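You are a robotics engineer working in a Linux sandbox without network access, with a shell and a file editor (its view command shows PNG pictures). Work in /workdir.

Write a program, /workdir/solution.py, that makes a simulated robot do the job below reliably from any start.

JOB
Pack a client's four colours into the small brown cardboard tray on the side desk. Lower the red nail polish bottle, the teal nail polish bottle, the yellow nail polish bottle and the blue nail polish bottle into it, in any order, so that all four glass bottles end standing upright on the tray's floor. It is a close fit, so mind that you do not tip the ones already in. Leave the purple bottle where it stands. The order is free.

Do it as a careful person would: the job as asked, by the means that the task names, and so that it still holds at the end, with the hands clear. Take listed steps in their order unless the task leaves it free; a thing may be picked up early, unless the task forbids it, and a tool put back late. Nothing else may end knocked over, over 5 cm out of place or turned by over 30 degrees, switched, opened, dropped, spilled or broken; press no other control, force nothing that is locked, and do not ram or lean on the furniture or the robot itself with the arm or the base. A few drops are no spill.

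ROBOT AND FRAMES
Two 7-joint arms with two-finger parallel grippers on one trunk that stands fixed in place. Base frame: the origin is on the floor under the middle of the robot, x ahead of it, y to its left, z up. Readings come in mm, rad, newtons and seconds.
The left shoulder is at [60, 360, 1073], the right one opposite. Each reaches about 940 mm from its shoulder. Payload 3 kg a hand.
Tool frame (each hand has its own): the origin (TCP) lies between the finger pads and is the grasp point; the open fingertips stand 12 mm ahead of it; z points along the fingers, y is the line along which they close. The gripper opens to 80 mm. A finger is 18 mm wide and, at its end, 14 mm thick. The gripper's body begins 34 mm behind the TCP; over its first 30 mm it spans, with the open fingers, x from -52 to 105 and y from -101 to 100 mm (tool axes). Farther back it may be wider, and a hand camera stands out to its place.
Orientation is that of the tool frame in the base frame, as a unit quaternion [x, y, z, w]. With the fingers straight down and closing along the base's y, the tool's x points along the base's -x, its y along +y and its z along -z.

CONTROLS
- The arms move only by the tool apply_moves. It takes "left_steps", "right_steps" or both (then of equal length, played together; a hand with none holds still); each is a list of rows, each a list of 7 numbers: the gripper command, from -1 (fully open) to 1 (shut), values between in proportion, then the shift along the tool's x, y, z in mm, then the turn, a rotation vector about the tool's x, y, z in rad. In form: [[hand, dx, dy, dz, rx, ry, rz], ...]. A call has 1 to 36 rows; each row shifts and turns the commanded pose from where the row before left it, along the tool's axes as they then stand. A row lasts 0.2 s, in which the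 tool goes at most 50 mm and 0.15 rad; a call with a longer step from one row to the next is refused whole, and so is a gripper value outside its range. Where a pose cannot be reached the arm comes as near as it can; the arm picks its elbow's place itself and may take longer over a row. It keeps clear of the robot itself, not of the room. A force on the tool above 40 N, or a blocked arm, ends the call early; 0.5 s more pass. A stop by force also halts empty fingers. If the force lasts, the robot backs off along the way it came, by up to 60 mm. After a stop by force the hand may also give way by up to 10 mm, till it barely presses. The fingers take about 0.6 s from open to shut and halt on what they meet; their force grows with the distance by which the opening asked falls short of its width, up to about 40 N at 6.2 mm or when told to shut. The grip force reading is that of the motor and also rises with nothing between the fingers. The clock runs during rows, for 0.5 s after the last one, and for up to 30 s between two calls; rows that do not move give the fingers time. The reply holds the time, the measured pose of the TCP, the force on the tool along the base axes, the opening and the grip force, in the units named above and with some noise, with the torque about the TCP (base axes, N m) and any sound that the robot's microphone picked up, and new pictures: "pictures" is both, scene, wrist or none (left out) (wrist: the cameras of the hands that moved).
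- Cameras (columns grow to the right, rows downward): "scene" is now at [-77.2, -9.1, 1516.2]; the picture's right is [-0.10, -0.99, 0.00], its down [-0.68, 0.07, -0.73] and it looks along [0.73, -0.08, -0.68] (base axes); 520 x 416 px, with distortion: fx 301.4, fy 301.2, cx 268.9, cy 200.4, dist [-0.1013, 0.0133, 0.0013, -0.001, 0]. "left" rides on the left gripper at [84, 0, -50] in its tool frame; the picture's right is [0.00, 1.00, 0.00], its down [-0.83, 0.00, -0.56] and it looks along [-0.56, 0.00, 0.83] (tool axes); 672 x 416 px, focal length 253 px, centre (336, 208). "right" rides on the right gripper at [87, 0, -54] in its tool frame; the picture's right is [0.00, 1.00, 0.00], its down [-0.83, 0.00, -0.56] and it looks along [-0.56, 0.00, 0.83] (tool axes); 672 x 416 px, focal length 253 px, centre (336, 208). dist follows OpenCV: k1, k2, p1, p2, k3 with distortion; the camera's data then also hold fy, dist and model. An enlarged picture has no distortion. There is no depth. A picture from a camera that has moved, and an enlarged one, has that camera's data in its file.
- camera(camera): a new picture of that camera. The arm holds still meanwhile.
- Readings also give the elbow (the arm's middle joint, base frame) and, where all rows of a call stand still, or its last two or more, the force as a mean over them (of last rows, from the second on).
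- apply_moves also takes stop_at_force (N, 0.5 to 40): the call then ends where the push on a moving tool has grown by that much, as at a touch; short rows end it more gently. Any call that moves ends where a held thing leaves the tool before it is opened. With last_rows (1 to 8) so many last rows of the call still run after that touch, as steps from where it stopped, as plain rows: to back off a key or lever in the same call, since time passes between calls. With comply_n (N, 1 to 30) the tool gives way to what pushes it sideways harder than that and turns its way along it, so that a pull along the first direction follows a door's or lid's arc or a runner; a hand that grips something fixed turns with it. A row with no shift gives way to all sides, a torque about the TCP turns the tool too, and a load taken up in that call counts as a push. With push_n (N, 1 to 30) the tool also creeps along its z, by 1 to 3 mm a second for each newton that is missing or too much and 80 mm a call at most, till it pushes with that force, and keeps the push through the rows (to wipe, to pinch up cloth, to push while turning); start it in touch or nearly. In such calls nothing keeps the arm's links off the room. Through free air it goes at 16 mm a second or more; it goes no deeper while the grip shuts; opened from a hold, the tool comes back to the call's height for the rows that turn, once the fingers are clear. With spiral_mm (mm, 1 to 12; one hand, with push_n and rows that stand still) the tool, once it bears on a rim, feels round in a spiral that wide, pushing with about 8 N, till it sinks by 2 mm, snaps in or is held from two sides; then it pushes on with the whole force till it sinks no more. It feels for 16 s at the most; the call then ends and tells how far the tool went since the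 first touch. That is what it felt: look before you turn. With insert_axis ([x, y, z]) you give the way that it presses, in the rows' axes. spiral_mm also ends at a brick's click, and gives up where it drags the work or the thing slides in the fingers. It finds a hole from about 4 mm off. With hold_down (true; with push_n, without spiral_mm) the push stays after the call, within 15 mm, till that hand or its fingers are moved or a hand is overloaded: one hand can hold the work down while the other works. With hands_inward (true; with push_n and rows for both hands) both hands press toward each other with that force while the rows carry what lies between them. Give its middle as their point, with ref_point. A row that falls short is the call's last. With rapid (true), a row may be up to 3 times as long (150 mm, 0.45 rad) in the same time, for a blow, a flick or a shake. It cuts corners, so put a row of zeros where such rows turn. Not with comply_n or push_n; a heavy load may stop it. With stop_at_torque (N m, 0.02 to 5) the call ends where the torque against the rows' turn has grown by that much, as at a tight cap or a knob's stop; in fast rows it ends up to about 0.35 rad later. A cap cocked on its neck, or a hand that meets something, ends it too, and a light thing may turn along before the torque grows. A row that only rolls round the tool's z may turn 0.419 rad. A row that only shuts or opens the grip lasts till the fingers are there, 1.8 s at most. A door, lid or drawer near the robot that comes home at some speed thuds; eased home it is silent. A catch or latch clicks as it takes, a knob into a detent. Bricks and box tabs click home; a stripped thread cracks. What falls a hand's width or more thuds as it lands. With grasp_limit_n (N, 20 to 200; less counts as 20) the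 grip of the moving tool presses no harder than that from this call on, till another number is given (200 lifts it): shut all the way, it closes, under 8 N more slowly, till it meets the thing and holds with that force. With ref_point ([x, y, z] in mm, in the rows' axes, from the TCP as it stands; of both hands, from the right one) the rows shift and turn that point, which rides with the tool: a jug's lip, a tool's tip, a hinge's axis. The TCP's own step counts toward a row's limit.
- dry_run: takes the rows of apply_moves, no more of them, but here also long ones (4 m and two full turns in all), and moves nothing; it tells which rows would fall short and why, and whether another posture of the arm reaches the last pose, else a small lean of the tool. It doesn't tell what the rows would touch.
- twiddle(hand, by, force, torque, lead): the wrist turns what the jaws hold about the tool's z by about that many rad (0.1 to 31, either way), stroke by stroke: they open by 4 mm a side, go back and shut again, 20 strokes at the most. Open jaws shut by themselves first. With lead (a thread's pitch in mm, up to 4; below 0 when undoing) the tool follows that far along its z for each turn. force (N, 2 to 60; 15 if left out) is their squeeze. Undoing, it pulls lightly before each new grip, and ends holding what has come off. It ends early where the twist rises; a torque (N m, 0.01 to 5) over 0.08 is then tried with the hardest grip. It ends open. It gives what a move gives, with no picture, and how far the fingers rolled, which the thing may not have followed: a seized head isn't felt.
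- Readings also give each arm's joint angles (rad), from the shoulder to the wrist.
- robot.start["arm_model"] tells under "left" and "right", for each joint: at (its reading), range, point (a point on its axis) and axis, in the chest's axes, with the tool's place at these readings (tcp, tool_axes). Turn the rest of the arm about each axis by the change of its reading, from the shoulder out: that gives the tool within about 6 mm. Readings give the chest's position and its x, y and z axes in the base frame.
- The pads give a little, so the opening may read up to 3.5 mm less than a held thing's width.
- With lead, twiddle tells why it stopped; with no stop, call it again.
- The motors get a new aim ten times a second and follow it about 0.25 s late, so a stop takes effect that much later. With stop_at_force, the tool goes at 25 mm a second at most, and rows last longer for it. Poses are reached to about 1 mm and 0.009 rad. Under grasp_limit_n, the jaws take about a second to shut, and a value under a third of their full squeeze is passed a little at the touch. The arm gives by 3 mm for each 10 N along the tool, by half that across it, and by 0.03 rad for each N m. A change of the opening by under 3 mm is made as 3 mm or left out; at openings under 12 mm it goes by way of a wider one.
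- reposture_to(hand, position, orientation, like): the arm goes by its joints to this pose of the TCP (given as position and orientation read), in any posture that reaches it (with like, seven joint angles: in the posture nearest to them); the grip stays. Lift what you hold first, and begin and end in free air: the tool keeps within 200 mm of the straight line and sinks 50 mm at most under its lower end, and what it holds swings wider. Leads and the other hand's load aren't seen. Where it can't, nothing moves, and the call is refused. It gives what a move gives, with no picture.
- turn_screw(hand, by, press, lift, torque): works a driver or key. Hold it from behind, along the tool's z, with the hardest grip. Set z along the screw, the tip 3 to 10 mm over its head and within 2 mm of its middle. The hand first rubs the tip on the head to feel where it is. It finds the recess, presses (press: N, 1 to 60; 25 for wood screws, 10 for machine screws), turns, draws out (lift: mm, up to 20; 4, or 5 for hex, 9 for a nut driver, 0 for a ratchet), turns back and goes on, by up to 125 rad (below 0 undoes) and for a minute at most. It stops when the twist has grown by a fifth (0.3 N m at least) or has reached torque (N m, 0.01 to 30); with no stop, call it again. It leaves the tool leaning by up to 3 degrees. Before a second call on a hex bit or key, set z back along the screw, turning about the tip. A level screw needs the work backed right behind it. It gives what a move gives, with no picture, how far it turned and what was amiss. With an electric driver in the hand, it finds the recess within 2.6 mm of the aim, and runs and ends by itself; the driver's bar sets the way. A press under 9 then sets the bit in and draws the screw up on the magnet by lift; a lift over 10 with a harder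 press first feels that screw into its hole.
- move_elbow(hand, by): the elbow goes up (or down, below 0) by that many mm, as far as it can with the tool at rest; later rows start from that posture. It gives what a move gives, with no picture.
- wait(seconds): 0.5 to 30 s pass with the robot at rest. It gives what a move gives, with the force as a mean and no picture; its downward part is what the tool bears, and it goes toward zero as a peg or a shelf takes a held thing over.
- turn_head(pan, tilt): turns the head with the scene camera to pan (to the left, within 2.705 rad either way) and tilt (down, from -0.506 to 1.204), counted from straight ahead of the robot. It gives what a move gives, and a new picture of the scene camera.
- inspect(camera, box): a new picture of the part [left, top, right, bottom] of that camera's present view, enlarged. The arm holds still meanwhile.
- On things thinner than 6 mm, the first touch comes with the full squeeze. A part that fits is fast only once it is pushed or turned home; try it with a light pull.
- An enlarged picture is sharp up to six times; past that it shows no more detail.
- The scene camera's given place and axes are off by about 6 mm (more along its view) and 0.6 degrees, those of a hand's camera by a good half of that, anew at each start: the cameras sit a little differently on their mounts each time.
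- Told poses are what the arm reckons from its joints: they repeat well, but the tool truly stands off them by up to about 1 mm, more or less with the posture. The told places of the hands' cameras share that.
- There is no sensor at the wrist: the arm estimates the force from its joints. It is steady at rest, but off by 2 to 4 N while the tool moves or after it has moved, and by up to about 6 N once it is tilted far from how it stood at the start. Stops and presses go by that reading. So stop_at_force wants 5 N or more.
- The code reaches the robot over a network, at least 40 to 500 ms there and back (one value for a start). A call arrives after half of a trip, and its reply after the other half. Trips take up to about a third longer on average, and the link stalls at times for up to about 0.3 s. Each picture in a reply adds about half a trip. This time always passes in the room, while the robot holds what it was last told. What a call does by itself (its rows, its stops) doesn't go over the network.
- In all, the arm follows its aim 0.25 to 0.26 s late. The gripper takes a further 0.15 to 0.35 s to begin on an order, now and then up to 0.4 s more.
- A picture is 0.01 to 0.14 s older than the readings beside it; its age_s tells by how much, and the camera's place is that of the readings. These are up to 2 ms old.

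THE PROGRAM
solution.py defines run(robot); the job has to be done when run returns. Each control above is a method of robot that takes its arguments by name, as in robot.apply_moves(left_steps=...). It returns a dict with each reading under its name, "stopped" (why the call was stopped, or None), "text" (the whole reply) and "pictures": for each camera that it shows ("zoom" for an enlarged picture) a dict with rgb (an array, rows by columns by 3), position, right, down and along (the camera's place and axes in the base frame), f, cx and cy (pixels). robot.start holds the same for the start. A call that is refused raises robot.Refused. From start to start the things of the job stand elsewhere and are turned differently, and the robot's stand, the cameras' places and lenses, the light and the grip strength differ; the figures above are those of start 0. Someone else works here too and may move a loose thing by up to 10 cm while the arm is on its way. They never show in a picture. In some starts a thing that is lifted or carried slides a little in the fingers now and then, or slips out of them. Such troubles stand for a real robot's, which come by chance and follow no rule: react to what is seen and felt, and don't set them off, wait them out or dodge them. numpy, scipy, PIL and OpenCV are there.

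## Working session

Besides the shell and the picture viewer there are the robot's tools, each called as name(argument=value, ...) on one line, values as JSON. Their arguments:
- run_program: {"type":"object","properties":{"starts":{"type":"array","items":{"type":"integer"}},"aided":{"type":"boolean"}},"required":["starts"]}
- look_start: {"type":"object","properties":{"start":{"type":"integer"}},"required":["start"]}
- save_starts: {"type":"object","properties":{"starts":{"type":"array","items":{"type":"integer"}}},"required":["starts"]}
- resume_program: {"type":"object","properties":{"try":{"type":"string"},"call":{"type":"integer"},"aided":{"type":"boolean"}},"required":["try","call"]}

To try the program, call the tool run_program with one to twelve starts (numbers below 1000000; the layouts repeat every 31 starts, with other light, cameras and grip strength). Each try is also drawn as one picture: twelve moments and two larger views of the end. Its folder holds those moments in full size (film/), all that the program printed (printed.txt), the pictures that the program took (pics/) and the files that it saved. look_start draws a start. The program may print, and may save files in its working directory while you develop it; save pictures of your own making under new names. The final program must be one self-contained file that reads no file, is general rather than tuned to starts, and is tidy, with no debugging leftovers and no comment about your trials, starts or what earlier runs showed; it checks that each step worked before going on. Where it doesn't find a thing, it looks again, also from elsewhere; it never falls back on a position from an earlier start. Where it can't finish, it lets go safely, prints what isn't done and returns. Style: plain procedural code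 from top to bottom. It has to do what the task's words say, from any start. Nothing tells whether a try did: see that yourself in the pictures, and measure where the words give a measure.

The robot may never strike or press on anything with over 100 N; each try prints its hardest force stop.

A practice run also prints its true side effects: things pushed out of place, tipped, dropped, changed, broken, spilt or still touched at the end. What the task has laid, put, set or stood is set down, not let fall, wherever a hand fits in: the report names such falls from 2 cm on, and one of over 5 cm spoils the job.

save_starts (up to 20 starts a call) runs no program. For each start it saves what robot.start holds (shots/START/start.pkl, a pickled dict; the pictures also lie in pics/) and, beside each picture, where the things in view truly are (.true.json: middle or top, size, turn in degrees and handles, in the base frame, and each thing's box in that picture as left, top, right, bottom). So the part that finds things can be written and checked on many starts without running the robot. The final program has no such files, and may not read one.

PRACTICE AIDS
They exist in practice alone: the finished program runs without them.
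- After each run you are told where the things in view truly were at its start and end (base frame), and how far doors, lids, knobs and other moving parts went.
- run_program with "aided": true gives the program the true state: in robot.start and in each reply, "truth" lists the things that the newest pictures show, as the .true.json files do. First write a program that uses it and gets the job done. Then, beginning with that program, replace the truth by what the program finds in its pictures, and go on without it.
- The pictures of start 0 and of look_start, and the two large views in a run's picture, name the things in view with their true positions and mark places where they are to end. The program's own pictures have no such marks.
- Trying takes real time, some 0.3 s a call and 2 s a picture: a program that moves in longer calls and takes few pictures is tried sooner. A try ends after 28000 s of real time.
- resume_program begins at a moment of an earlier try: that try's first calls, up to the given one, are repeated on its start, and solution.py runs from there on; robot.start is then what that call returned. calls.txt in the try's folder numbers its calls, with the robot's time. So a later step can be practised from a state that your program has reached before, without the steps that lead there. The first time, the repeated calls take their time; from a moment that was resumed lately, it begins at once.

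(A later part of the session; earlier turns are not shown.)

run_program(starts=[1,2,6,8], aided=true)

```text
start 1: the program ran to its end; ended at 401 s after 156 calls; force stops 0; side effects: desk polish tipped; desk polish/cap came off; picture: runs/010_start1/film.png
truly, at the start (base frame, mm): nail polish bottle middle [802.0, 5.0, 789.0], turned -45.0 degrees; trinket tray top [802.0, -165.0, 773.0], turned -47.0 degrees; nail polish bottle middle [696.0, -59.0, 789.0], turned -45.0 degrees; nail polish bottle middle [632.0, -165.0, 789.0], turned -45.0 degrees; nail polish bottle middle [703.0, -278.0, 789.0], turned -45.0 degrees; nail polish bottle cap middle [632.0, -165.0, 826.0], turned -45.0 degrees; nail polish bottle cap middle [703.0, -278.0, 826.0], turned -45.0 degrees; nail polish bottle cap middle [696.0, -59.0, 826.0], turned -45.0 degrees; nail polish bottle cap middle [802.0, 5.0, 826.0], turned -45.0 degrees; nail art chest first left drawer middle [425.0, -666.0, 907.0], slid to 0.0 (shut 0.0, open 92.0); nail art chest second left drawer middle [425.0, -666.0, 858.0], slid to 0.0 (shut 0.0, open 92.0); nail art chest third left drawer middle [425.0, -666.0, 809.0], slid to 0.0 (shut 0.0, open 92.0); nail art chest fourth left drawer middle [425.0, -666.0, 760.0], slid to -0.0 (shut 0.0, open 92.0); trinket tray middle [802.0, -165.0, 788.0], turned -45.0 degrees
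truly, at the end (base frame, mm): nail polish bottle middle [796.0, 6.0, 785.0], turned 68.0 degrees; nail polish bottle middle [799.0, -132.0, 792.0], turned -44.0 degrees; nail polish bottle middle [768.0, -160.0, 792.0], turned -93.0 degrees; nail polish bottle middle [805.0, -198.0, 792.0], turned -40.0 degrees; nail art chest first left drawer middle [425.0, -666.0, 907.0], slid to 0.0 (shut 0.0, open 92.0); nail art chest second left drawer middle [425.0, -666.0, 858.0], slid to 0.0 (shut 0.0, open 92.0); nail art chest third left drawer middle [425.0, -666.0, 809.0], slid to 0.0 (shut 0.0, open 92.0); nail art chest first centre drawer middle [355.0, -736.0, 907.0], slid to 0.0 (shut 0.0, open 92.0); nail art chest fourth left drawer middle [425.0, -666.0, 760.0], slid to -0.0 (shut 0.0, open 92.0); nail art chest second centre drawer middle [355.0, -736.0, 858.0], slid to 0.0 (shut 0.0, open 92.0); nail art chest middle [361.0, -742.0, 840.0], turned -135.0 degrees; nail art chest third centre drawer middle [355.0, -736.0, 809.0], slid to 0.0 (shut 0.0, open 92.0)
truly, parts that move: nail art chest first left drawer slides from 0 (shut) to 92 (open) mm: 0 at the start, 0 to 0 on the way, 0 at the end; nail art chest second left drawer slides from 0 (shut) to 92 (open) mm: 0 at the start, 0 to 0 on the way, 0 at the end; nail art chest third left drawer slides from 0 (shut) to 92 (open) mm: 0 at the start, 0 to 0 on the way, 0 at the end; nail art chest fourth left drawer slides from 0 (shut) to 92 (open) mm: -0 at the start, -0 to -0 on the way, -0 at the end; nail art chest second centre drawer slides from 0 (shut) to 92 (open) mm: 0 at the start, 0 to 0 on the way, 0 at the end; nail art chest third centre drawer slides from 0 (shut) to 92 (open) mm: 0 at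 the start, 0 to 0 on the way, 0 at the end; nail art chest first centre drawer slides from 0 (shut) to 92 (open) mm: 0 at the start, 0 to 0 on the way, 0 at the end
The red bottle slipped out of the fingers.
The red bottle slipped out of the fingers.
Not seen standing in the tray: red

start 2: the program ran to its end; ended at 123 s after 55 calls; force stops 0; side effects: none; picture: runs/010_start2/film.png
truly, at the start (base frame, mm): nail polish bottle middle [827.0, 233.0, 789.0], turned -45.0 degrees; trinket tray top [827.0, 64.0, 773.0], turned -47.0 degrees; nail polish bottle middle [721.0, 170.0, 789.0], turned -45.0 degrees; nail polish bottle middle [658.0, 64.0, 789.0], turned -45.0 degrees; nail polish bottle middle [728.0, -49.0, 789.0], turned -45.0 degrees; nail polish bottle cap middle [728.0, -49.0, 826.0], turned -45.0 degrees; nail polish bottle cap middle [658.0, 64.0, 826.0], turned -45.0 degrees; nail polish bottle cap middle [721.0, 170.0, 826.0], turned -45.0 degrees; nail polish bottle cap middle [891.0, -99.0, 826.0], turned -45.0 degrees; nail polish bottle cap middle [827.0, 233.0, 826.0], turned -45.0 degrees; nail polish bottle middle [891.0, -99.0, 789.0], turned -45.0 degrees; trinket tray middle [827.0, 64.0, 788.0], turned -45.0 degrees
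truly, at the end (base frame, mm): nail polish bottle middle [864.0, 59.0, 792.0], turned -60.0 degrees; trinket tray top [827.0, 63.0, 773.0], turned -47.0 degrees; nail polish bottle middle [823.0, 96.0, 792.0], turned -57.0 degrees; nail polish bottle middle [794.0, 67.0, 792.0], turned -44.0 degrees; nail polish bottle middle [833.0, 31.0, 792.0], turned -9.0 degrees; nail art chest first left drawer middle [424.0, -667.0, 907.0], slid to 0.0 (shut 0.0, open 92.0); nail art chest second left drawer middle [424.0, -667.0, 858.0], slid to 0.0 (shut 0.0, open 92.0); nail art chest third left drawer middle [424.0, -667.0, 809.0], slid to 0.0 (shut 0.0, open 92.0); nail art chest fourth left drawer middle [424.0, -667.0, 760.0], slid to -0.0 (shut 0.0, open 92.0); nail art chest second centre drawer middle [355.0, -736.0, 858.0], slid to 0.0 (shut 0.0, open 92.0); nail art chest middle [361.0, -742.0, 840.0], turned -135.0 degrees; nail art chest third centre drawer middle [355.0, -736.0, 809.0], slid to 0.0 (shut 0.0, open 92.0)
truly, parts that move: nail art chest first left drawer slides from 0 (shut) to 92 (open) mm: 0 at the start, 0 to 0 on the way, 0 at the end; nail art chest second left drawer slides from 0 (shut) to 92 (open) mm: 0 at the start, 0 to 0 on the way, 0 at the end; nail art chest third left drawer slides from 0 (shut) to 92 (open) mm: 0 at the start, 0 to 0 on the way, 0 at the end; nail art chest fourth left drawer slides from 0 (shut) to 92 (open) mm: -0 at the start, -0 to -0 on the way, -0 at the end; nail art chest third centre drawer slides from 0 (shut) to 92 (open) mm: 0 at the start, 0 to 0 on the way, 0 at the end; nail art chest second centre drawer slides from 0 (shut) to 92 (open) mm: 0 at the start, 0 to 0 on the way, 0 at the end
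All four bottles stand in the tray.

start 6: the program ran to its end; ended at 145 s after 57 calls; force stops 0; side effects: none; picture: runs/010_start6/film.png
truly, at the start (base frame, mm): nail polish bottle middle [799.0, 7.0, 789.0], turned -45.0 degrees; trinket tray top [799.0, -162.0, 773.0], turned -47.0 degrees; nail polish bottle middle [693.0, -56.0, 789.0], turned -45.0 degrees; nail polish bottle middle [629.0, -162.0, 789.0], turned -45.0 degrees; nail polish bottle middle [700.0, -275.0, 789.0], turned -45.0 degrees; nail polish bottle cap middle [629.0, -162.0, 826.0], turned -45.0 degrees; nail polish bottle cap middle [693.0, -56.0, 826.0], turned -45.0 degrees; nail polish bottle cap middle [700.0, -275.0, 826.0], turned -45.0 degrees; nail polish bottle cap middle [799.0, 7.0, 826.0], turned -45.0 degrees; nail art chest first left drawer middle [425.0, -666.0, 907.0], slid to 0.0 (shut 0.0, open 92.0); nail art chest second left drawer middle [425.0, -666.0, 858.0], slid to 0.0 (shut 0.0, open 92.0); nail polish bottle cap middle [863.0, -325.0, 826.0], turned -45.0 degrees; trinket tray middle [799.0, -162.0, 788.0], turned -45.0 degrees
truly, at the end (base frame, mm): nail polish bottle middle [834.0, -165.0, 792.0], turned -60.0 degrees; trinket tray top [799.0, -162.0, 773.0], turned -47.0 degrees; nail polish bottle middle [794.0, -128.0, 792.0], turned -42.0 degrees; nail polish bottle middle [765.0, -157.0, 792.0], turned -51.0 degrees; nail polish bottle middle [804.0, -194.0, 792.0], turned -50.0 degrees; nail art chest first left drawer middle [425.0, -666.0, 907.0], slid to 0.0 (shut 0.0, open 92.0); nail art chest second left drawer middle [425.0, -666.0, 858.0], slid to 0.0 (shut 0.0, open 92.0); nail art chest third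 left drawer middle [425.0, -666.0, 809.0], slid to 0.0 (shut 0.0, open 92.0); nail art chest first centre drawer middle [355.0, -736.0, 907.0], slid to 0.0 (shut 0.0, open 92.0); nail art chest fourth left drawer middle [425.0, -666.0, 760.0], slid to -0.0 (shut 0.0, open 92.0); nail art chest second centre drawer middle [355.0, -736.0, 858.0], slid to 0.0 (shut 0.0, open 92.0); nail art chest middle [361.0, -742.0, 840.0], turned -135.0 degrees; nail art chest third centre drawer middle [355.0, -736.0, 809.0], slid to 0.0 (shut 0.0, open 92.0)
truly, parts that move: nail art chest first left drawer slides from 0 (shut) to 92 (open) mm: 0 at the start, 0 to 0 on the way, 0 at the end; nail art chest second left drawer slides from 0 (shut) to 92 (open) mm: 0 at the start, 0 to 0 on the way, 0 at the end; nail art chest third left drawer slides from 0 (shut) to 92 (open) mm: 0 at the start, 0 to 0 on the way, 0 at the end; nail art chest fourth left drawer slides from 0 (shut) to 92 (open) mm: -0 at the start, -0 to -0 on the way, -0 at the end; nail art chest second centre drawer slides from 0 (shut) to 92 (open) mm: 0 at the start, 0 to 0 on the way, 0 at the end; nail art chest third centre drawer slides from 0 (shut) to 92 (open) mm: 0 at the start, 0 to 0 on the way, 0 at the end; nail art chest first centre drawer slides from 0 (shut) to 92 (open) mm: 0 at the start, 0 to 0 on the way, 0 at the end
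All four bottles stand in the tray.

start 8: the program ran to its end; ended at 579 s after 199 calls; force stops 0; side effects: desk polish tipped; desk polish/cap was pushed out of place; desk polish/cap came off; picture: runs/010_start8/film.png
truly, at the start (base frame, mm): nail polish bottle middle [827.0, -20.0, 789.0], turned -45.0 degrees; trinket tray top [827.0, -190.0, 773.0], turned -47.0 degrees; nail polish bottle middle [721.0, -84.0, 789.0], turned -45.0 degrees; nail polish bottle middle [657.0, -190.0, 789.0], turned -45.0 degrees; nail polish bottle middle [728.0, -303.0, 789.0], turned -45.0 degrees; nail polish bottle cap middle [657.0, -190.0, 826.0], turned -45.0 degrees; nail polish bottle cap middle [728.0, -303.0, 826.0], turned -45.0 degrees; nail art chest first left drawer middle [425.0, -666.0, 907.0], slid to 0.0 (shut 0.0, open 92.0); nail polish bottle cap middle [721.0, -84.0, 826.0], turned -45.0 degrees; star charm middle [420.0, -640.0, 847.0], turned -48.0 degrees; nail art chest second left drawer middle [425.0, -666.0, 858.0], slid to 0.0 (shut 0.0, open 92.0); nail polish bottle cap middle [827.0, -20.0, 826.0], turned -45.0 degrees; nail art chest third left drawer middle [425.0, -666.0, 809.0], slid to 0.0 (shut 0.0, open 92.0); nail art chest first centre drawer middle [355.0, -736.0, 907.0], slid to 0.0 (shut 0.0, open 92.0); nail art chest fourth left drawer middle [425.0, -666.0, 760.0], slid to -0.0 (shut 0.0, open 92.0)
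truly, at the end (base frame, mm): nail polish bottle middle [861.0, -193.0, 792.0], turned -50.0 degrees; trinket tray top [827.0, -190.0, 773.0], turned -47.0 degrees; nail polish bottle middle [821.0, -157.0, 792.0], turned -45.0 degrees; nail polish bottle middle [793.0, -186.0, 792.0], turned -42.0 degrees; nail polish bottle middle [749.0, -288.0, 785.0], turned 34.0 degrees; nail art chest first left drawer middle [425.0, -668.0, 907.0], slid to 0.0 (shut 0.0, open 92.0); nail art chest second left drawer middle [425.0, -668.0, 858.0], slid to 0.0 (shut 0.0, open 92.0); nail polish bottle cap middle [651.0, -253.0, 778.0], turned -88.0 degrees; nail art chest third left drawer middle [425.0, -668.0, 809.0], slid to 0.0 (shut 0.0, open 92.0); nail art chest fourth left drawer middle [425.0, -668.0, 760.0], slid to 0.3 (shut 0.0, open 92.0); nail art chest second centre drawer middle [355.0, -737.0, 858.0], slid to 0.0 (shut 0.0, open 92.0); nail art chest middle [361.0, -744.0, 840.0], turned -135.0 degrees; nail art chest third centre drawer middle [355.0, -737.0, 809.0], slid to 0.0 (shut 0.0, open 92.0)
truly, parts that move: nail art chest first left drawer slides from 0 (shut) to 92 (open) mm: 0 at the start, 0 to 0 on the way, 0 at the end; nail art chest second left drawer slides from 0 (shut) to 92 (open) mm: 0 at the start, 0 to 0 on the way, 0 at the end; nail art chest third left drawer slides from 0 (shut) to 92 (open) mm: 0 at the start, 0 to 0 on the way, 0 at the end; nail art chest first centre drawer slides from 0 (shut) to 92 (open) mm: 0 at the start, 0 to 0 on the way, 0 at the end; nail art chest fourth left drawer slides from 0 (shut) to 92 (open) mm: -0 at the start, -0 to 0.3 on the way, 0.3 at the end; nail art chest second centre drawer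 slides from 0 (shut) to 92 (open) mm: 0 at the start, 0 to 0 on the way, 0 at the end; nail art chest third centre drawer slides from 0 (shut) to 92 (open) mm: 0 at the start, 0 to 0 on the way, 0 at the end
The blue bottle slipped out of the fingers.
Not seen standing in the tray: blue
```

```bash
cd /workdir && cut -c1-190 runs/010_start1/dbg.txt | sed -n 1,150p
```

```text
  #1 t=7.3 left rows 30 p [399.9, 359.5, 1014.7] gap 60.0 F [1.7, 0.2, 0.5]  
  #2 t=13.5 right rows 28 p [399.8, -359.4, 1013.5] gap 60.0 F [-0.8, 0.7, 0.7]  
  #3 turn_head
  #4 inspect
  #5 turn_head
  #6 inspect
observe 1 focus None doubtful  1.3s
      red [793.5   1.6 789. ] tilt 0 head 0 | err [-8.5 -3.4  0. ] tilt 0 yaw -45.0
      teal [689.9 -61.4 789. ] tilt 0 head 135 | err [-6.1 -2.4  0. ] tilt 0 yaw -45.0
      yellow [ 628.1 -166.7  789. ] tilt 0 head 51 | err [-3.9 -1.7  0. ] tilt 0 yaw -45.0
      blue [ 699. -279.  789.] tilt 0 head 0 | err [-4. -1.  0.] tilt 0 yaw -45.0
      purple [ 860.8 -328.2  789. ] tilt 0 head 0 | err [157.8 -50.2   0. ] tilt 0 yaw -45.0
  #7 t=22.6 right rows 13 p [740.1, -140.3, 929.6] gap 70.0 F [-0.4, 0.4, 0.3]  PIC
  #8 t=24.1 right rows 3 p [753.1, -210.0, 929.9] gap 70.0 F [-0.9, 0.5, 1.6]  PIC
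observe 2 focus None doubtful  7.6s
      red [803.    5.1 789. ] tilt 0 head 0 | err [1.  0.1 0. ] tilt 0 yaw -45.0
      teal [696.3 -58.5 789. ] tilt 0 head 137 | err [0.3 0.5 0. ] tilt 0 yaw -45.0
      yellow [ 633.7 -164.9  789. ] tilt 0 head 44 | err [1.7 0.1 0. ] tilt 0 yaw -45.0
      blue [ 703.5 -278.5  789. ] tilt 0 head 0 | err [ 0.5 -0.5  0. ] tilt 0 yaw -45.0
      purple [ 866.2 -328.3  789. ] tilt 0 head 0 | err [ 0.2 -0.3  0. ] tilt 0 yaw -45.0
SURVEY True [ 803.  -165.3  770. ] ['red', 'teal', 'yellow', 'blue', 'purple']
PLAN ('red', 'right', 0, '[ 835.9 -169.1  792. ] tilt 0 head -45', [(-4, 21), (-1, 21)]) 0.4s
  #9 dry every row is in reach
  #10 t=35.8 right rows 8 p [802.2, 6.2, 902.2] gap 34.0 F [-1.6, 1.0, 1.1]  PIC
tray True [ 803.  -164.9  770. ] -45.0
observe 1 focus red doubtful  0.1s
      red [802.3   4.5 789. ] tilt 0 head 0 | err [ 0.3 -0.5  0. ] tilt 0 yaw -45.0
  #11 t=37.2 right rows 2 p [802.7, 4.4, 872.7] gap 34.0 F [0.0, 0.7, 0.9]  
  #12 t=39.8 right rows 10 p [803.0, 4.5, 829.1] gap 34.0 F [-1.9, 1.1, 1.4]  PIC
  #13 t=41.5 right rows 1 p [801.7, 4.3, 827.7] gap 15.8 F [-1.5, 2.6, 1.7]  
   height 47.0
  #14 t=42.9 right rows 4 p [802.0, 4.4, 874.1] gap 0.0 F [-0.7, 0.2, 1.2] stopped in row 4 (right hand): the held thing left the tool; the commanded pose is now the measured one PIC
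  #15 t=44.2 right rows 3 p [802.0, 4.3, 902.5] gap 0.0 F [-1.3, 3.0, 1.2]  
  #16 wait
  #17 t=47.6 right rows 3 p [747.7, 13.1, 919.8] gap 70.4 F [-1.2, 0.8, 1.9]  PIC
  #18 t=49.4 right rows 3 p [782.4, -47.4, 921.0] gap 70.4 F [-2.3, 1.3, 3.1]  PIC
tray True [ 803.  -164.5  770. ] -45.0
tray True [ 803.  -164.5  770. ] -45.0
observe 2 focus None doubtful  2.0s
      red [799.9   2.9 789. ] tilt 0 head 0 | err [ 0.9 -0.1  0. ] tilt 0 yaw -47.0
      teal [696.9 -58.4 789. ] tilt 0 head 134 | err [0.9 0.6 0. ] tilt 0 yaw -45.0
PLAN ('red', 'right', 0, '[ 835.9 -168.4  792. ] tilt 0 head -45', [(-4, 21), (-1, 21)]) 0.3s
  #19 dry every row is in reach
  #20 t=53.7 right rows 3 p [799.5, 3.2, 901.4] gap 34.4 F [-0.3, -0.7, 2.4]  PIC
tray True [ 803.  -164.5  770. ] -45.0
observe 1 focus red doubtful  0.1s
      red [799.5   2.8 789. ] tilt 0 head 0 | err [ 0.5 -0.2  0. ] tilt 0 yaw -47.0
  #21 t=55.3 right rows 2 p [800.5, 2.3, 873.2] gap 34.4 F [0.4, 0.7, 1.6]  
  #22 t=58.1 right rows 11 p [798.4, 3.3, 827.5] gap 34.4 F [-0.9, 0.3, 2.6]  PIC
  #23 t=59.9 right rows 1 p [799.6, 3.1, 828.9] gap 15.8 F [-1.6, 1.1, 2.8]  
   height 47.0
  #24 t=61.4 right rows 4 p [799.3, 3.5, 875.0] gap 15.8 F [-0.6, 1.1, 1.9]  PIC
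in hand red [799.1   3.2 835.3] tilt 0 head 0 | err [0.1 0.2 0.3] tilt 0 yaw -47.0 grip at 58.7
tray True [ 803.  -164.2  770. ] -45.0
   height 47.0
  #25 t=63.0 right rows 9 p [814.4, -68.1, 876.8] gap 0.0 F [-0.5, 1.1, 1.1] stopped in row 4 (right hand): the held thing left the tool; the commanded pose is now the measured one PIC
  #26 t=64.3 right rows 3 p [814.2, -68.2, 903.2] gap 0.0 F [-0.5, 1.1, 3.1]  
  #27 wait
  #28 t=67.6 right rows 3 p [756.6, -52.1, 919.9] gap 69.8 F [-1.2, 1.5, 1.9]  PIC
  #29 t=69.4 right rows 3 p [779.7, -118.1, 919.9] gap 69.8 F [-0.8, 0.0, 2.6]  PIC
tray True [ 803.  -164.5  770. ] -45.0
tray True [ 803.2 -164.7  770. ] -45.0
observe 2 focus None doubtful  4.3s
      red [788.    6.9 784. ] tilt 90 head 151 | err [ 0.   0.9 -1. ] tilt 90 yaw 61.0
      teal [696.5 -58.8 789. ] tilt 0 head 134 | err [0.5 0.2 0. ] tilt 0 yaw -45.0
      yellow [ 638.1 -161.6  789. ] tilt 0 head 3 | err [6.1 3.4 0. ] tilt 0 yaw -45.0
PLAN ('blue', 'right', 1, '[ 807.1 -197.6  792. ] tilt 0 head -45', [(-3, 7), (-3, 7)]) 0.9s
  #30 dry every row is in reach
  #31 t=77.2 right rows 6 p [702.7, -277.9, 901.2] gap 33.8 F [-0.6, -0.7, 0.4]  PIC
tray True [ 803.2 -164.7  770. ] -45.0
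observe 1 focus blue doubtful  0.1s
      blue [ 703.7 -278.2  789. ] tilt 0 head 0 | err [ 0.7 -0.2  0. ] tilt 0 yaw -45.0
  #32 t=78.8 right rows 2 p [704.0, -278.1, 872.4] gap 33.8 F [-0.1, 0.7, 1.1]  
  #33 t=81.4 right rows 10 p [704.2, -278.7, 828.4] gap 33.8 F [-0.7, 1.1, 1.1]  PIC
  #34 t=83.2 right rows 1 p [703.9, -278.0, 827.6] gap 16.1 F [-1.2, 0.4, 1.0]  
   height 47.0
  #35 t=84.6 right rows 4 p [703.7, -278.4, 874.7] gap 16.1 F [-2.8, 0.7, 1.9]  PIC
in hand blue [ 703.9 -278.4  836.5] tilt 1 head -0 | err [ 0.9 -0.4 -0.5] tilt 0 yaw -45.0 grip at 57.2
tray True [ 803.2 -164.7  770. ] -45.0
   height 47.0
  #36 t=87.0 right rows 7 p [806.0, -197.0, 874.0] gap 16.1 F [-1.3, 1.3, 0.0]  PIC
in hand blue [ 806.6 -197.2  835.6] tilt 1 head 5 | err [ 0.6 -0.2 -0.4] tilt 0 yaw -40.0 grip at 57.4
tray True [ 803.  -165.3  770. ] -45.0
   height 47.0
  #37 t=89.7 right rows 9 p [806.6, -198.6, 835.0] gap 16.1 F [-1.6, 0.3, 0.4]  
  #38 t=91.6 right rows 5 p [805.9, -196.9, 830.2] gap 16.1 F [-2.6, 2.2, 2.1] stopped in row 5 (right hand): the force on the tool changed by as much as was asked; the commanded pose now l 
touch -0.2
  #39 t=93.2 right rows 3 p [805.9, -197.8, 830.0] gap 26.1 F [-1.1, 0.8, 2.5]  
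  #40 t=94.8 right rows 5 p [806.0, -197.5, 901.1] gap 26.1 F [-0.1, 1.5, 0.7]  PIC
observe 1 focus None doubtful  0.2s
PLAN ('yellow', 'right', 3, '[ 770.1 -161.4  792. ] tilt 0 head -45', [(-14, 7), (31, 7)]) 0.9s
  #41 dry every row is in reach
  #42 t=98.2 right rows 6 p [637.7, -161.6, 900.8] gap 34.1 F [0.2, 1.3, 1.4]  PIC
tray True [ 803.  -165.3  770. ] -45.0
observe 1 focus yellow doubtful  0.1s
      yellow [ 633.7 -164.8  789. ] tilt 0 head -39 | err [1.7 0.2 0. ] tilt 0 yaw -45.0
  #43 t=99.8 right rows 2 p [634.2, -164.9, 873.5] gap 34.1 F [-1.7, 0.2, 1.0]  
  #44 t=102.7 right rows 11 p [634.2, -165.6, 828.1] gap 34.1 F [-0.9, 1.9, 0.5]  PIC
  #45 t=104.4 right rows 1 p [633.3, -164.5, 827.9] gap 15.9 F [0.6, 2.6, 1.2]  
   height 47.0
  #46 t=105.8 right rows 4 p [633.1, -164.3, 874.8] gap 15.9 F [-0.3, 1.9, 1.0]  PIC
in hand yellow [ 633.6 -164.   836.2] tilt 1 head -40 | err [1.6 1.  0.2] tilt 0 yaw -45.0 grip at 57.6
tray True [ 803.  -165.3  770. ] -45.0
   height 47.0
  #47 t=108.4 right rows 8 p [769.5, -161.5, 874.4] gap 15.9 F [-0.7, 0.9, -0.2]  PIC
in hand yellow [ 770.  -161.7  834.7] tilt 1 head -89 | err [ 2.  -0.7 -0.3] tilt 0 yaw -92.0 grip at 58.7
tray True [ 802.5 -165.1  770. ] -45.0
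   height 47.0
  #48 t=111.1 right rows 9 p [769.3, -161.2, 836.1] gap 15.9 F [-0.4, 2.1, 0.4]  
  #49 t=112.9 right rows 5 p [769.3, -161.0, 831.1] gap 15.9 F [-2.1, 0.2, 1.9] stopped in row 5 (right hand): the force on the tool changed by as much as was asked; the commanded pose now l
touch -0.6
  #50 t=114.5 right rows 3 p [769.4, -161.0, 831.1] gap 25.9 F [-2.1, 0.2, 1.4]  
  #51 t=116.1 right rows 5 p [768.8, -160.2, 900.7] gap 25.9 F [-1.0, 0.9, 1.1]  PIC
observe 1 focus None doubtful  0.2s
PLAN ('teal', 'right', 2, '[ 798.6 -132.2  792. ] tilt 0 head -45', [(1, 7), (-8, 7)]) 1.1s
  #52 dry every row is in reach
  #53 t=119.9 right rows 7 p [696.2, -59.7, 901.8] gap 33.9 F [-1.4, 2.4, 1.1]  PIC
tray True [ 802.5 -165.1  770. ] -45.0
observe 1 focus teal doubtful  0.2s
      teal [696.3 -59.  789. ] tilt 0 head 139 | err [ 0.3 -0.   0. ] tilt 0 yaw -45.0
  #54 t=121.6 right rows 2 p [696.6, -58.8, 872.6] gap 33.9 F [0.0, 0.1, 1.6]  
  #55 t=124.2 right rows 10 p [696.4, -58.6, 827.6] gap 33.9 F [0.4, 0.8, 1.0]  PIC
  #56 t=126.0 right rows 1 p [696.4, -58.7, 827.5] gap 15.9 F [-0.3, -0.3, 2.8]  
   height 47.0
  #57 t=127.5 right rows 4 p [696.6, -59.0, 874.7] gap 15.9 F [-1.5, 1.3, 0.2]  PIC
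in hand teal [696.4 -59.1 834.8] tilt 0 head 136 | err [ 0.4 -0.1 -1.2] tilt 0 yaw -45.0 grip at 58.9
tray True [ 802.5 -165.1  770. ] -45.0
   height 47.0
  #58 t=129.8 right rows 7 p [798.7, -132.5, 876.5] gap 15.9 F [-3.2, 3.3, 1.4]  PIC
in hand teal [ 798.8 -132.6  836.5] tilt 0 head 136 | err [ 0.8 -0.6 -1.5] tilt 0 yaw -45.0 grip at 59.0
tray True [ 802.8 -165.1  770. ] -44.5
   height 47.0
  #59 t=132.6 right rows 10 p [798.8, -131.3, 835.9] gap 15.9 F [-1.2, -0.5, 0.8]  
  #60 t=134.5 right rows 5 p [799.3, -132.1, 830.4] gap 15.9 F [-0.8, 1.3, 3.2] stopped in row 5 (right hand): the force on the tool changed by as much as was asked; the commanded pose now l
touch -1.6
  #61 t=135.9 right rows 3 p [799.3, -132.1, 830.4] gap 25.9 F [-0.8, 1.6, 2.7]  
  #62 t=137.5 right rows 5 p [799.0, -131.9, 901.5] gap 25.9 F [0.2, 1.1, -0.4]  PIC
observe 1 focus None doubtful  0.2s
PLAN ('red', 'left', None, '[802.8 -45.1 789. ] tilt 0 head 0', [(-3, 41), (179, 49)]) 1.3s
  #63 t=142.9 right rows 14 p [401.7, -361.3, 1013.9] gap 60.0 F [-0.2, 0.4, 0.2]  
  #64 dry every row is in reach
  #65 t=146.7 left rows 15 p [753.1, 26.5, 902.3] gap 34.0 F [-1.7, 1.2, -1.1]  PIC
tray True [ 802.1 -164.7  770. ] -45.5
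observe 1 focus red doubtful  0.2s
      red [788.7   5.5 784. ] tilt 90 head 151 | err [ 0.7 -0.5 -1. ] tilt 90 yaw 61.0
  #66 t=148.8 left rows 4 p [755.7, 23.2, 831.8] gap 34.0 F [0.2, 0.6, -0.5]  
  #67 t=151.6 left rows 11 p [754.5, 24.3, 786.0] gap 34.0 F [-0.7, 1.2, 0.5]  PIC
  #68 t=153.4 left rows 1 p [754.4, 24.4, 786.0] gap 15.9 F [-0.7, 1.2, 0.5]  
   height 12.0
  #69 t=154.5 left rows 2 p [754.2, 24.7, 800.1] gap 15.9 F [-1.1, 0.7, -1.4]  PIC
```

View /workdir/runs/010_start1/film.png

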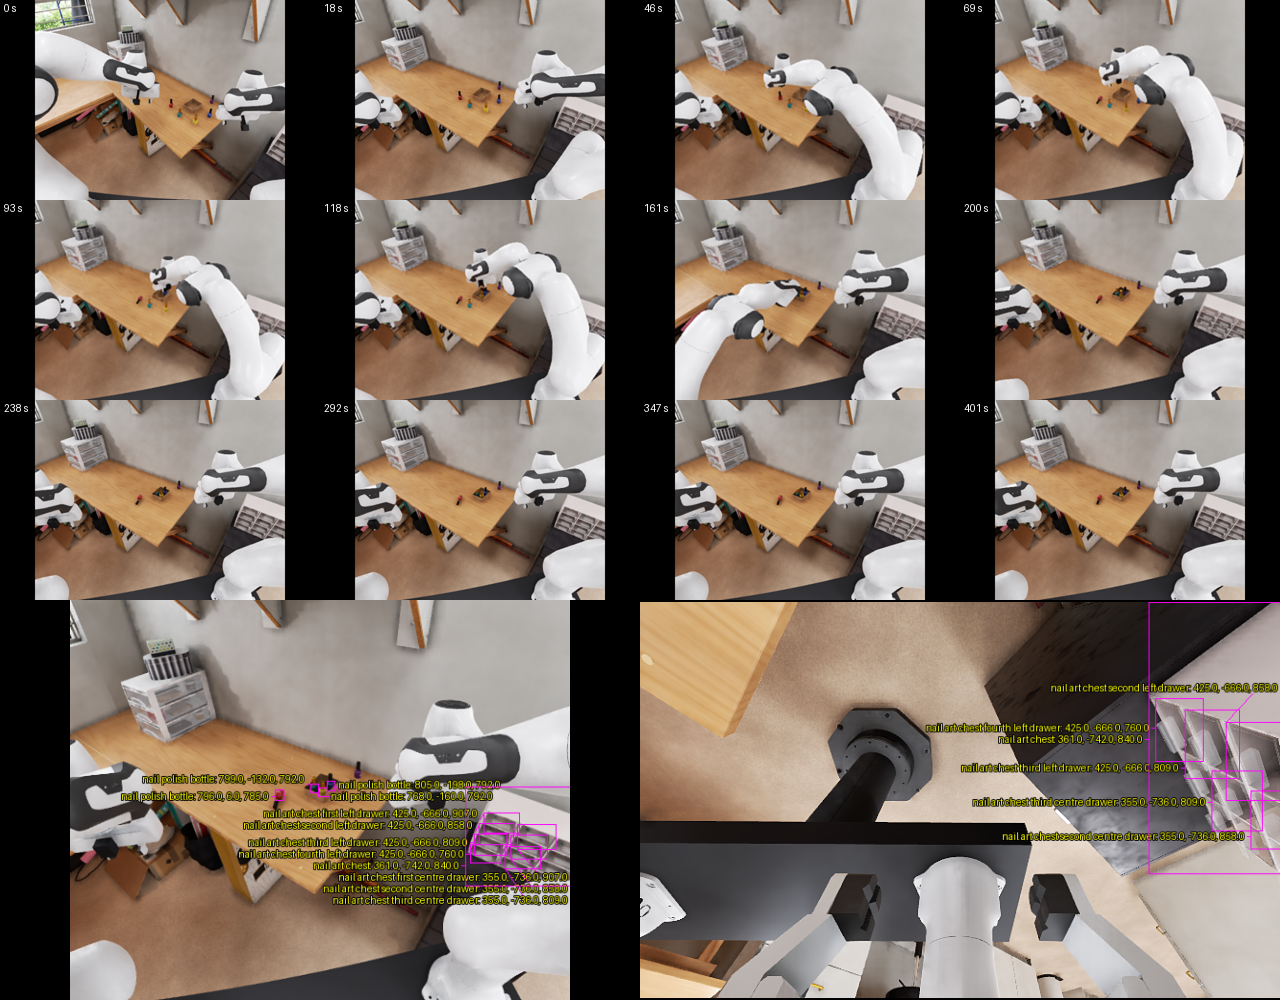

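```bash
cd /workdir && cut -c1-190 runs/010_start1/dbg.txt | sed -n 150,215p; echo ......; grep -n "slip\|PLAN\|SURVEY\|left the tool" runs/010_start8/dbg.txt | cut -c1-170 | head -40
```

```text
  #69 t=154.5 left rows 2 p [754.2, 24.7, 800.1] gap 15.9 F [-1.1, 0.7, -1.4]  PIC
in hand red [788.1   6.3 799. ] tilt 91 head 151 | err [ 0.1  0.3 -0. ] tilt 90 yaw 61.0 grip at 57.5
tray True [ 802.1 -164.7  770. ] -45.5
   height 12.0
  #70 t=160.9 left rows 28 p [802.4, -45.6, 839.6] gap 15.9 F [-1.4, 2.7, -1.2]  PIC
in hand red [802.8 -46.1 801. ] tilt 2 head -30 | err [-0.2 -0.1  0. ] tilt 0 yaw -120.0 grip at 57.6
tray False [ 802.1 -164.7  770. ] -45.5
   height 12.0
  #71 t=167.5 left rows 28 p [754.9, 25.1, 800.7] gap 15.9 F [-0.5, 0.6, -0.7]  PIC
in hand red [788.9   6.6 800.7] tilt 93 head 151 | err [-0.1  0.6  0.7] tilt 90 yaw 61.0 grip at 57.6
   height 12.0
  #72 t=169.3 left rows 4 p [754.6, 22.8, 790.2] gap 15.9 F [-0.2, 1.9, -0.5]  
  #73 t=171.1 left rows 5 p [754.9, 23.9, 785.9] gap 15.9 F [0.0, 0.9, 1.7] stopped in row 5 (left hand): the force on the tool changed by as much as was asked; the commanded pose now li  po
touch -0.1
  #74 t=172.7 left rows 3 p [754.4, 24.1, 785.1] gap 26.0 F [0.3, 1.7, 0.2]  
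  #75 t=174.8 left rows 7 p [755.0, 24.1, 903.4] gap 26.0 F [0.1, 0.7, -1.5]  PIC
observe 1 focus None doubtful  0.2s
  #76 t=178.8 left rows 14 p [401.1, 360.4, 1013.7] gap 60.0 F [0.5, -0.8, -0.3]  
  #77 turn_head
  #78 inspect
  #79 turn_head
  #80 inspect
observe 1 focus None doubtful {'red'} 1.0s
      red [781.4   1.8 784. ] tilt 90 head 153 | err [-8.6 -2.2 -1. ] tilt 90 yaw 61.0
      teal [ 792.2 -133.3  792. ] tilt 0 head 48 | err [-6.8 -1.3  0. ] tilt 0 yaw -44.0
      yellow [ 760.8 -161.3  792. ] tilt 0 head 87 | err [-7.2 -1.3  0. ] tilt 0 yaw -93.0
      blue [ 799.9 -198.8  792. ] tilt 0 head 0 | err [-5.1 -0.8  0. ] tilt 0 yaw -40.0
      purple [ 860.6 -328.1  789. ] tilt 0 head 0 | err [  55.6 -130.1   -3. ] tilt 0 yaw -40.0
  #81 t=187.1 right rows 13 p [739.4, -139.4, 929.2] gap 69.8 F [-1.2, 0.4, -0.2]  PIC
  #82 t=189.0 right rows 3 p [751.9, -209.6, 930.4] gap 69.8 F [-2.3, 0.8, 2.0]  PIC
observe 2 focus None doubtful  6.1s
      red [790.2   5.7 784. ] tilt 90 head 153 | err [ 0.2  1.7 -1. ] tilt 90 yaw 61.0
      teal [ 799.5 -131.9  792. ] tilt 0 head 135 | err [0.5 0.1 0. ] tilt 0 yaw -44.0
      yellow [ 767.9 -160.   792. ] tilt 0 head -4 | err [-0.1 -0.   0. ] tilt 0 yaw -93.0
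      blue [ 806.4 -198.   792. ] tilt 0 head 0 | err [1.4 0.  0. ] tilt 0 yaw -40.0
      purple [ 866.4 -328.3  789. ] tilt 0 head 0 | err [ 0.4 -0.3  0. ] tilt 0 yaw -45.0
SURVEY True [ 802.6 -164.9  770. ] ['red', 'teal', 'yellow', 'blue', 'purple']
PLAN ('red', 'left', None, '[802.6 -14.9 789. ] tilt 0 head 0', [(-1, 41), (177, 49)]) 1.4s
  #83 t=200.4 right rows 11 p [400.5, -361.0, 1011.8] gap 60.0 F [0.3, 0.1, -0.9]  
  #84 dry every row is in reach
  #85 t=204.2 left rows 15 p [755.9, 24.0, 903.1] gap 34.0 F [-0.7, 1.7, 0.3]  PIC
tray True [ 802.1 -164.7  770. ] -45.5
observe 1 focus red doubtful  0.2s
      red [790.5   4.1 784. ] tilt 90 head 151 | err [ 0.5  0.1 -1. ] tilt 90 yaw 61.0
  #86 t=206.4 left rows 4 p [756.8, 23.3, 830.5] gap 34.0 F [0.3, 0.1, -1.5]  
  #87 t=209.0 left rows 10 p [756.0, 22.9, 786.3] gap 34.0 F [0.0, -0.2, -0.1]  PIC
  #88 t=210.8 left rows 1 p [755.7, 22.2, 786.1] gap 15.8 F [-0.6, 0.1, -0.7]  
   height 12.0
  #89 t=211.8 left rows 2 p [756.6, 21.9, 801.1] gap 15.1 F [-1.7, 1.7, -1.7]  PIC
in hand red [792.7   2.3 800.5] tilt 92 head 151 | err [-0.3 -5.7 15.5] tilt 90 yaw 65.0 grip at 60.0
tray True [ 802.1 -164.7  770. ] -45.5
   height 12.0
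  #90 t=218.2 left rows 27 p [801.1, -16.2, 842.8] gap 15.0 F [-0.6, 0.8, -1.5]  PIC
in hand red [802.3 -15.3 801.7] tilt 3 head -30 | err [  6.3 -21.3  16.7] tilt 90 yaw 68.0 grip at 60.0
tray False [ 802.1 -164.7  770. ] -45.5
   height 12.0
  #91 t=224.5 left rows 27 p [754.5, 24.0, 800.5] gap 15.0 F [1.2, 0.1, 1.0]  PIC
in hand red [793.    3.3 800. ] tilt 92 head 152 | err [-3.  -2.7 15. ] tilt 90 yaw 68.0 grip at 62.7
   height 12.0
  #92 t=226.1 left rows 4 p [752.7, 24.5, 799.9] gap 15.0 F [0.5, 1.2, 0.0] stopped in row 4 (left hand): the force on the tool changed by as much as was asked; the commanded pose now li 
touch 16.2
  #93 camera
in hand red [791.    3.5 799.3] tilt 92 head 151 | err [-5.  -2.5 14.3] tilt 90 yaw 68.0 grip at 62.6
  #94 t=228.1 left rows 3 p [752.8, 24.4, 800.1] gap 26.0 F [0.7, 1.3, 0.1]  
  #95 t=230.1 left rows 7 p [752.2, 24.7, 902.8] gap 26.0 F [0.1, -0.3, -1.3]  PIC
observe 1 focus None doubtful  0.2s
......
21:SURVEY True [ 827.  -189.5  770. ] ['red', 'teal', 'yellow', 'blue', 'purple']
22:PLAN ('red', 'right', 0, '[ 859.9 -193.4  792. ] tilt 0 head -45', [(4, 21), (-3, 21)]) 0.4s
47:PLAN ('teal', 'right', 2, '[ 823.7 -156.8  792. ] tilt 0 head -45', [(7, 14), (0, 14)]) 0.2s
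71:PLAN ('yellow', 'right', 3, '[ 794.3 -185.4  792. ] tilt 0 head -44', [(3, 7), (-2, 7)]) 0.1s
95:PLAN ('blue', 'right', 1, '[ 830.9 -222.   792. ] tilt 0 head -45', [(5, 7), (5, 7)]) 0.1s
105:  #48 t=115.1 right rows 4 p [728.4, -302.4, 874.9] gap 0.0 F [-0.4, -1.1, -1.3] stopped in row 4 (right hand): the held thing left the tool; the commanded pose is no
115:PLAN ('blue', 'right', None, '[ 737.  -279.1  789. ] tilt 0 head 0', [(254, 27), (-3, 63)]) 1.2s
118:PLAN ('blue', 'right', None, '[ 707.  -249.1  789. ] tilt 0 head 0', [(254, 27), (0, 63)]) 1.2s
121:PLAN ('blue', 'right', None, '[ 737.  -249.1  789. ] tilt 0 head 0', [(254, 27), (-1, 63)]) 1.2s
124:PLAN ('blue', 'right', None, '[ 767.  -279.1  789. ] tilt 0 head 0', [(254, 27), (-3, 63)]) 1.1s
141:PLAN ('blue', 'right', None, '[ 767.  -279.1  789. ] tilt 0 head 0', [(254, 27), (-3, 63)]) 0.9s
190:PLAN ('blue', 'right', None, '[ 736.5 -279.3  784. ] tilt 90 head 180', [(75, 10), (7, 10)]) 1.9s
221:PLAN ('blue', 'right', None, '[ 766.5 -279.3  789. ] tilt 0 head 0', [(7, 41), (177, 49)]) 1.1s
267:SURVEY True [ 826.7 -189.2  770. ] ['red', 'teal', 'yellow', 'blue', 'purple']
268:PLAN ('blue', 'right', None, '[ 766.7 -279.2  789. ] tilt 0 head 0', [(9, 41), (177, 49)]) 1.1s
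301:PLAN ('blue', 'right', None, '[ 706.9 -249.3  784. ] tilt 90 head 180', [(151, 15), (10, 15)]) 1.9s
318:PLAN ('blue', 'right', None, '[ 706.4 -249.9  784. ] tilt 90 head 180', [(149, 15), (10, 15)]) 1.9s
335:PLAN ('blue', 'right', None, '[ 706.2 -249.7  784. ] tilt 90 head 180', [(149, 15), (10, 15)]) 1.4s
352:PLAN ('blue', 'right', None, '[ 705.8 -249.7  784. ] tilt 90 head 180', [(149, 15), (10, 15)]) 2.1s
406:SURVEY True [ 827.1 -189.2  770. ] ['red', 'teal', 'yellow', 'purple']
407:PLAN None 0.0s
417:PLAN None 0.0s
442:SURVEY True [ 826.7 -189.6  770. ] ['red', 'teal', 'yellow', 'purple']
443:PLAN None 0.0s
468:SURVEY True [ 827.1 -189.3  770. ] ['red', 'teal', 'yellow', 'purple']
469:PLAN None 0.0s
```

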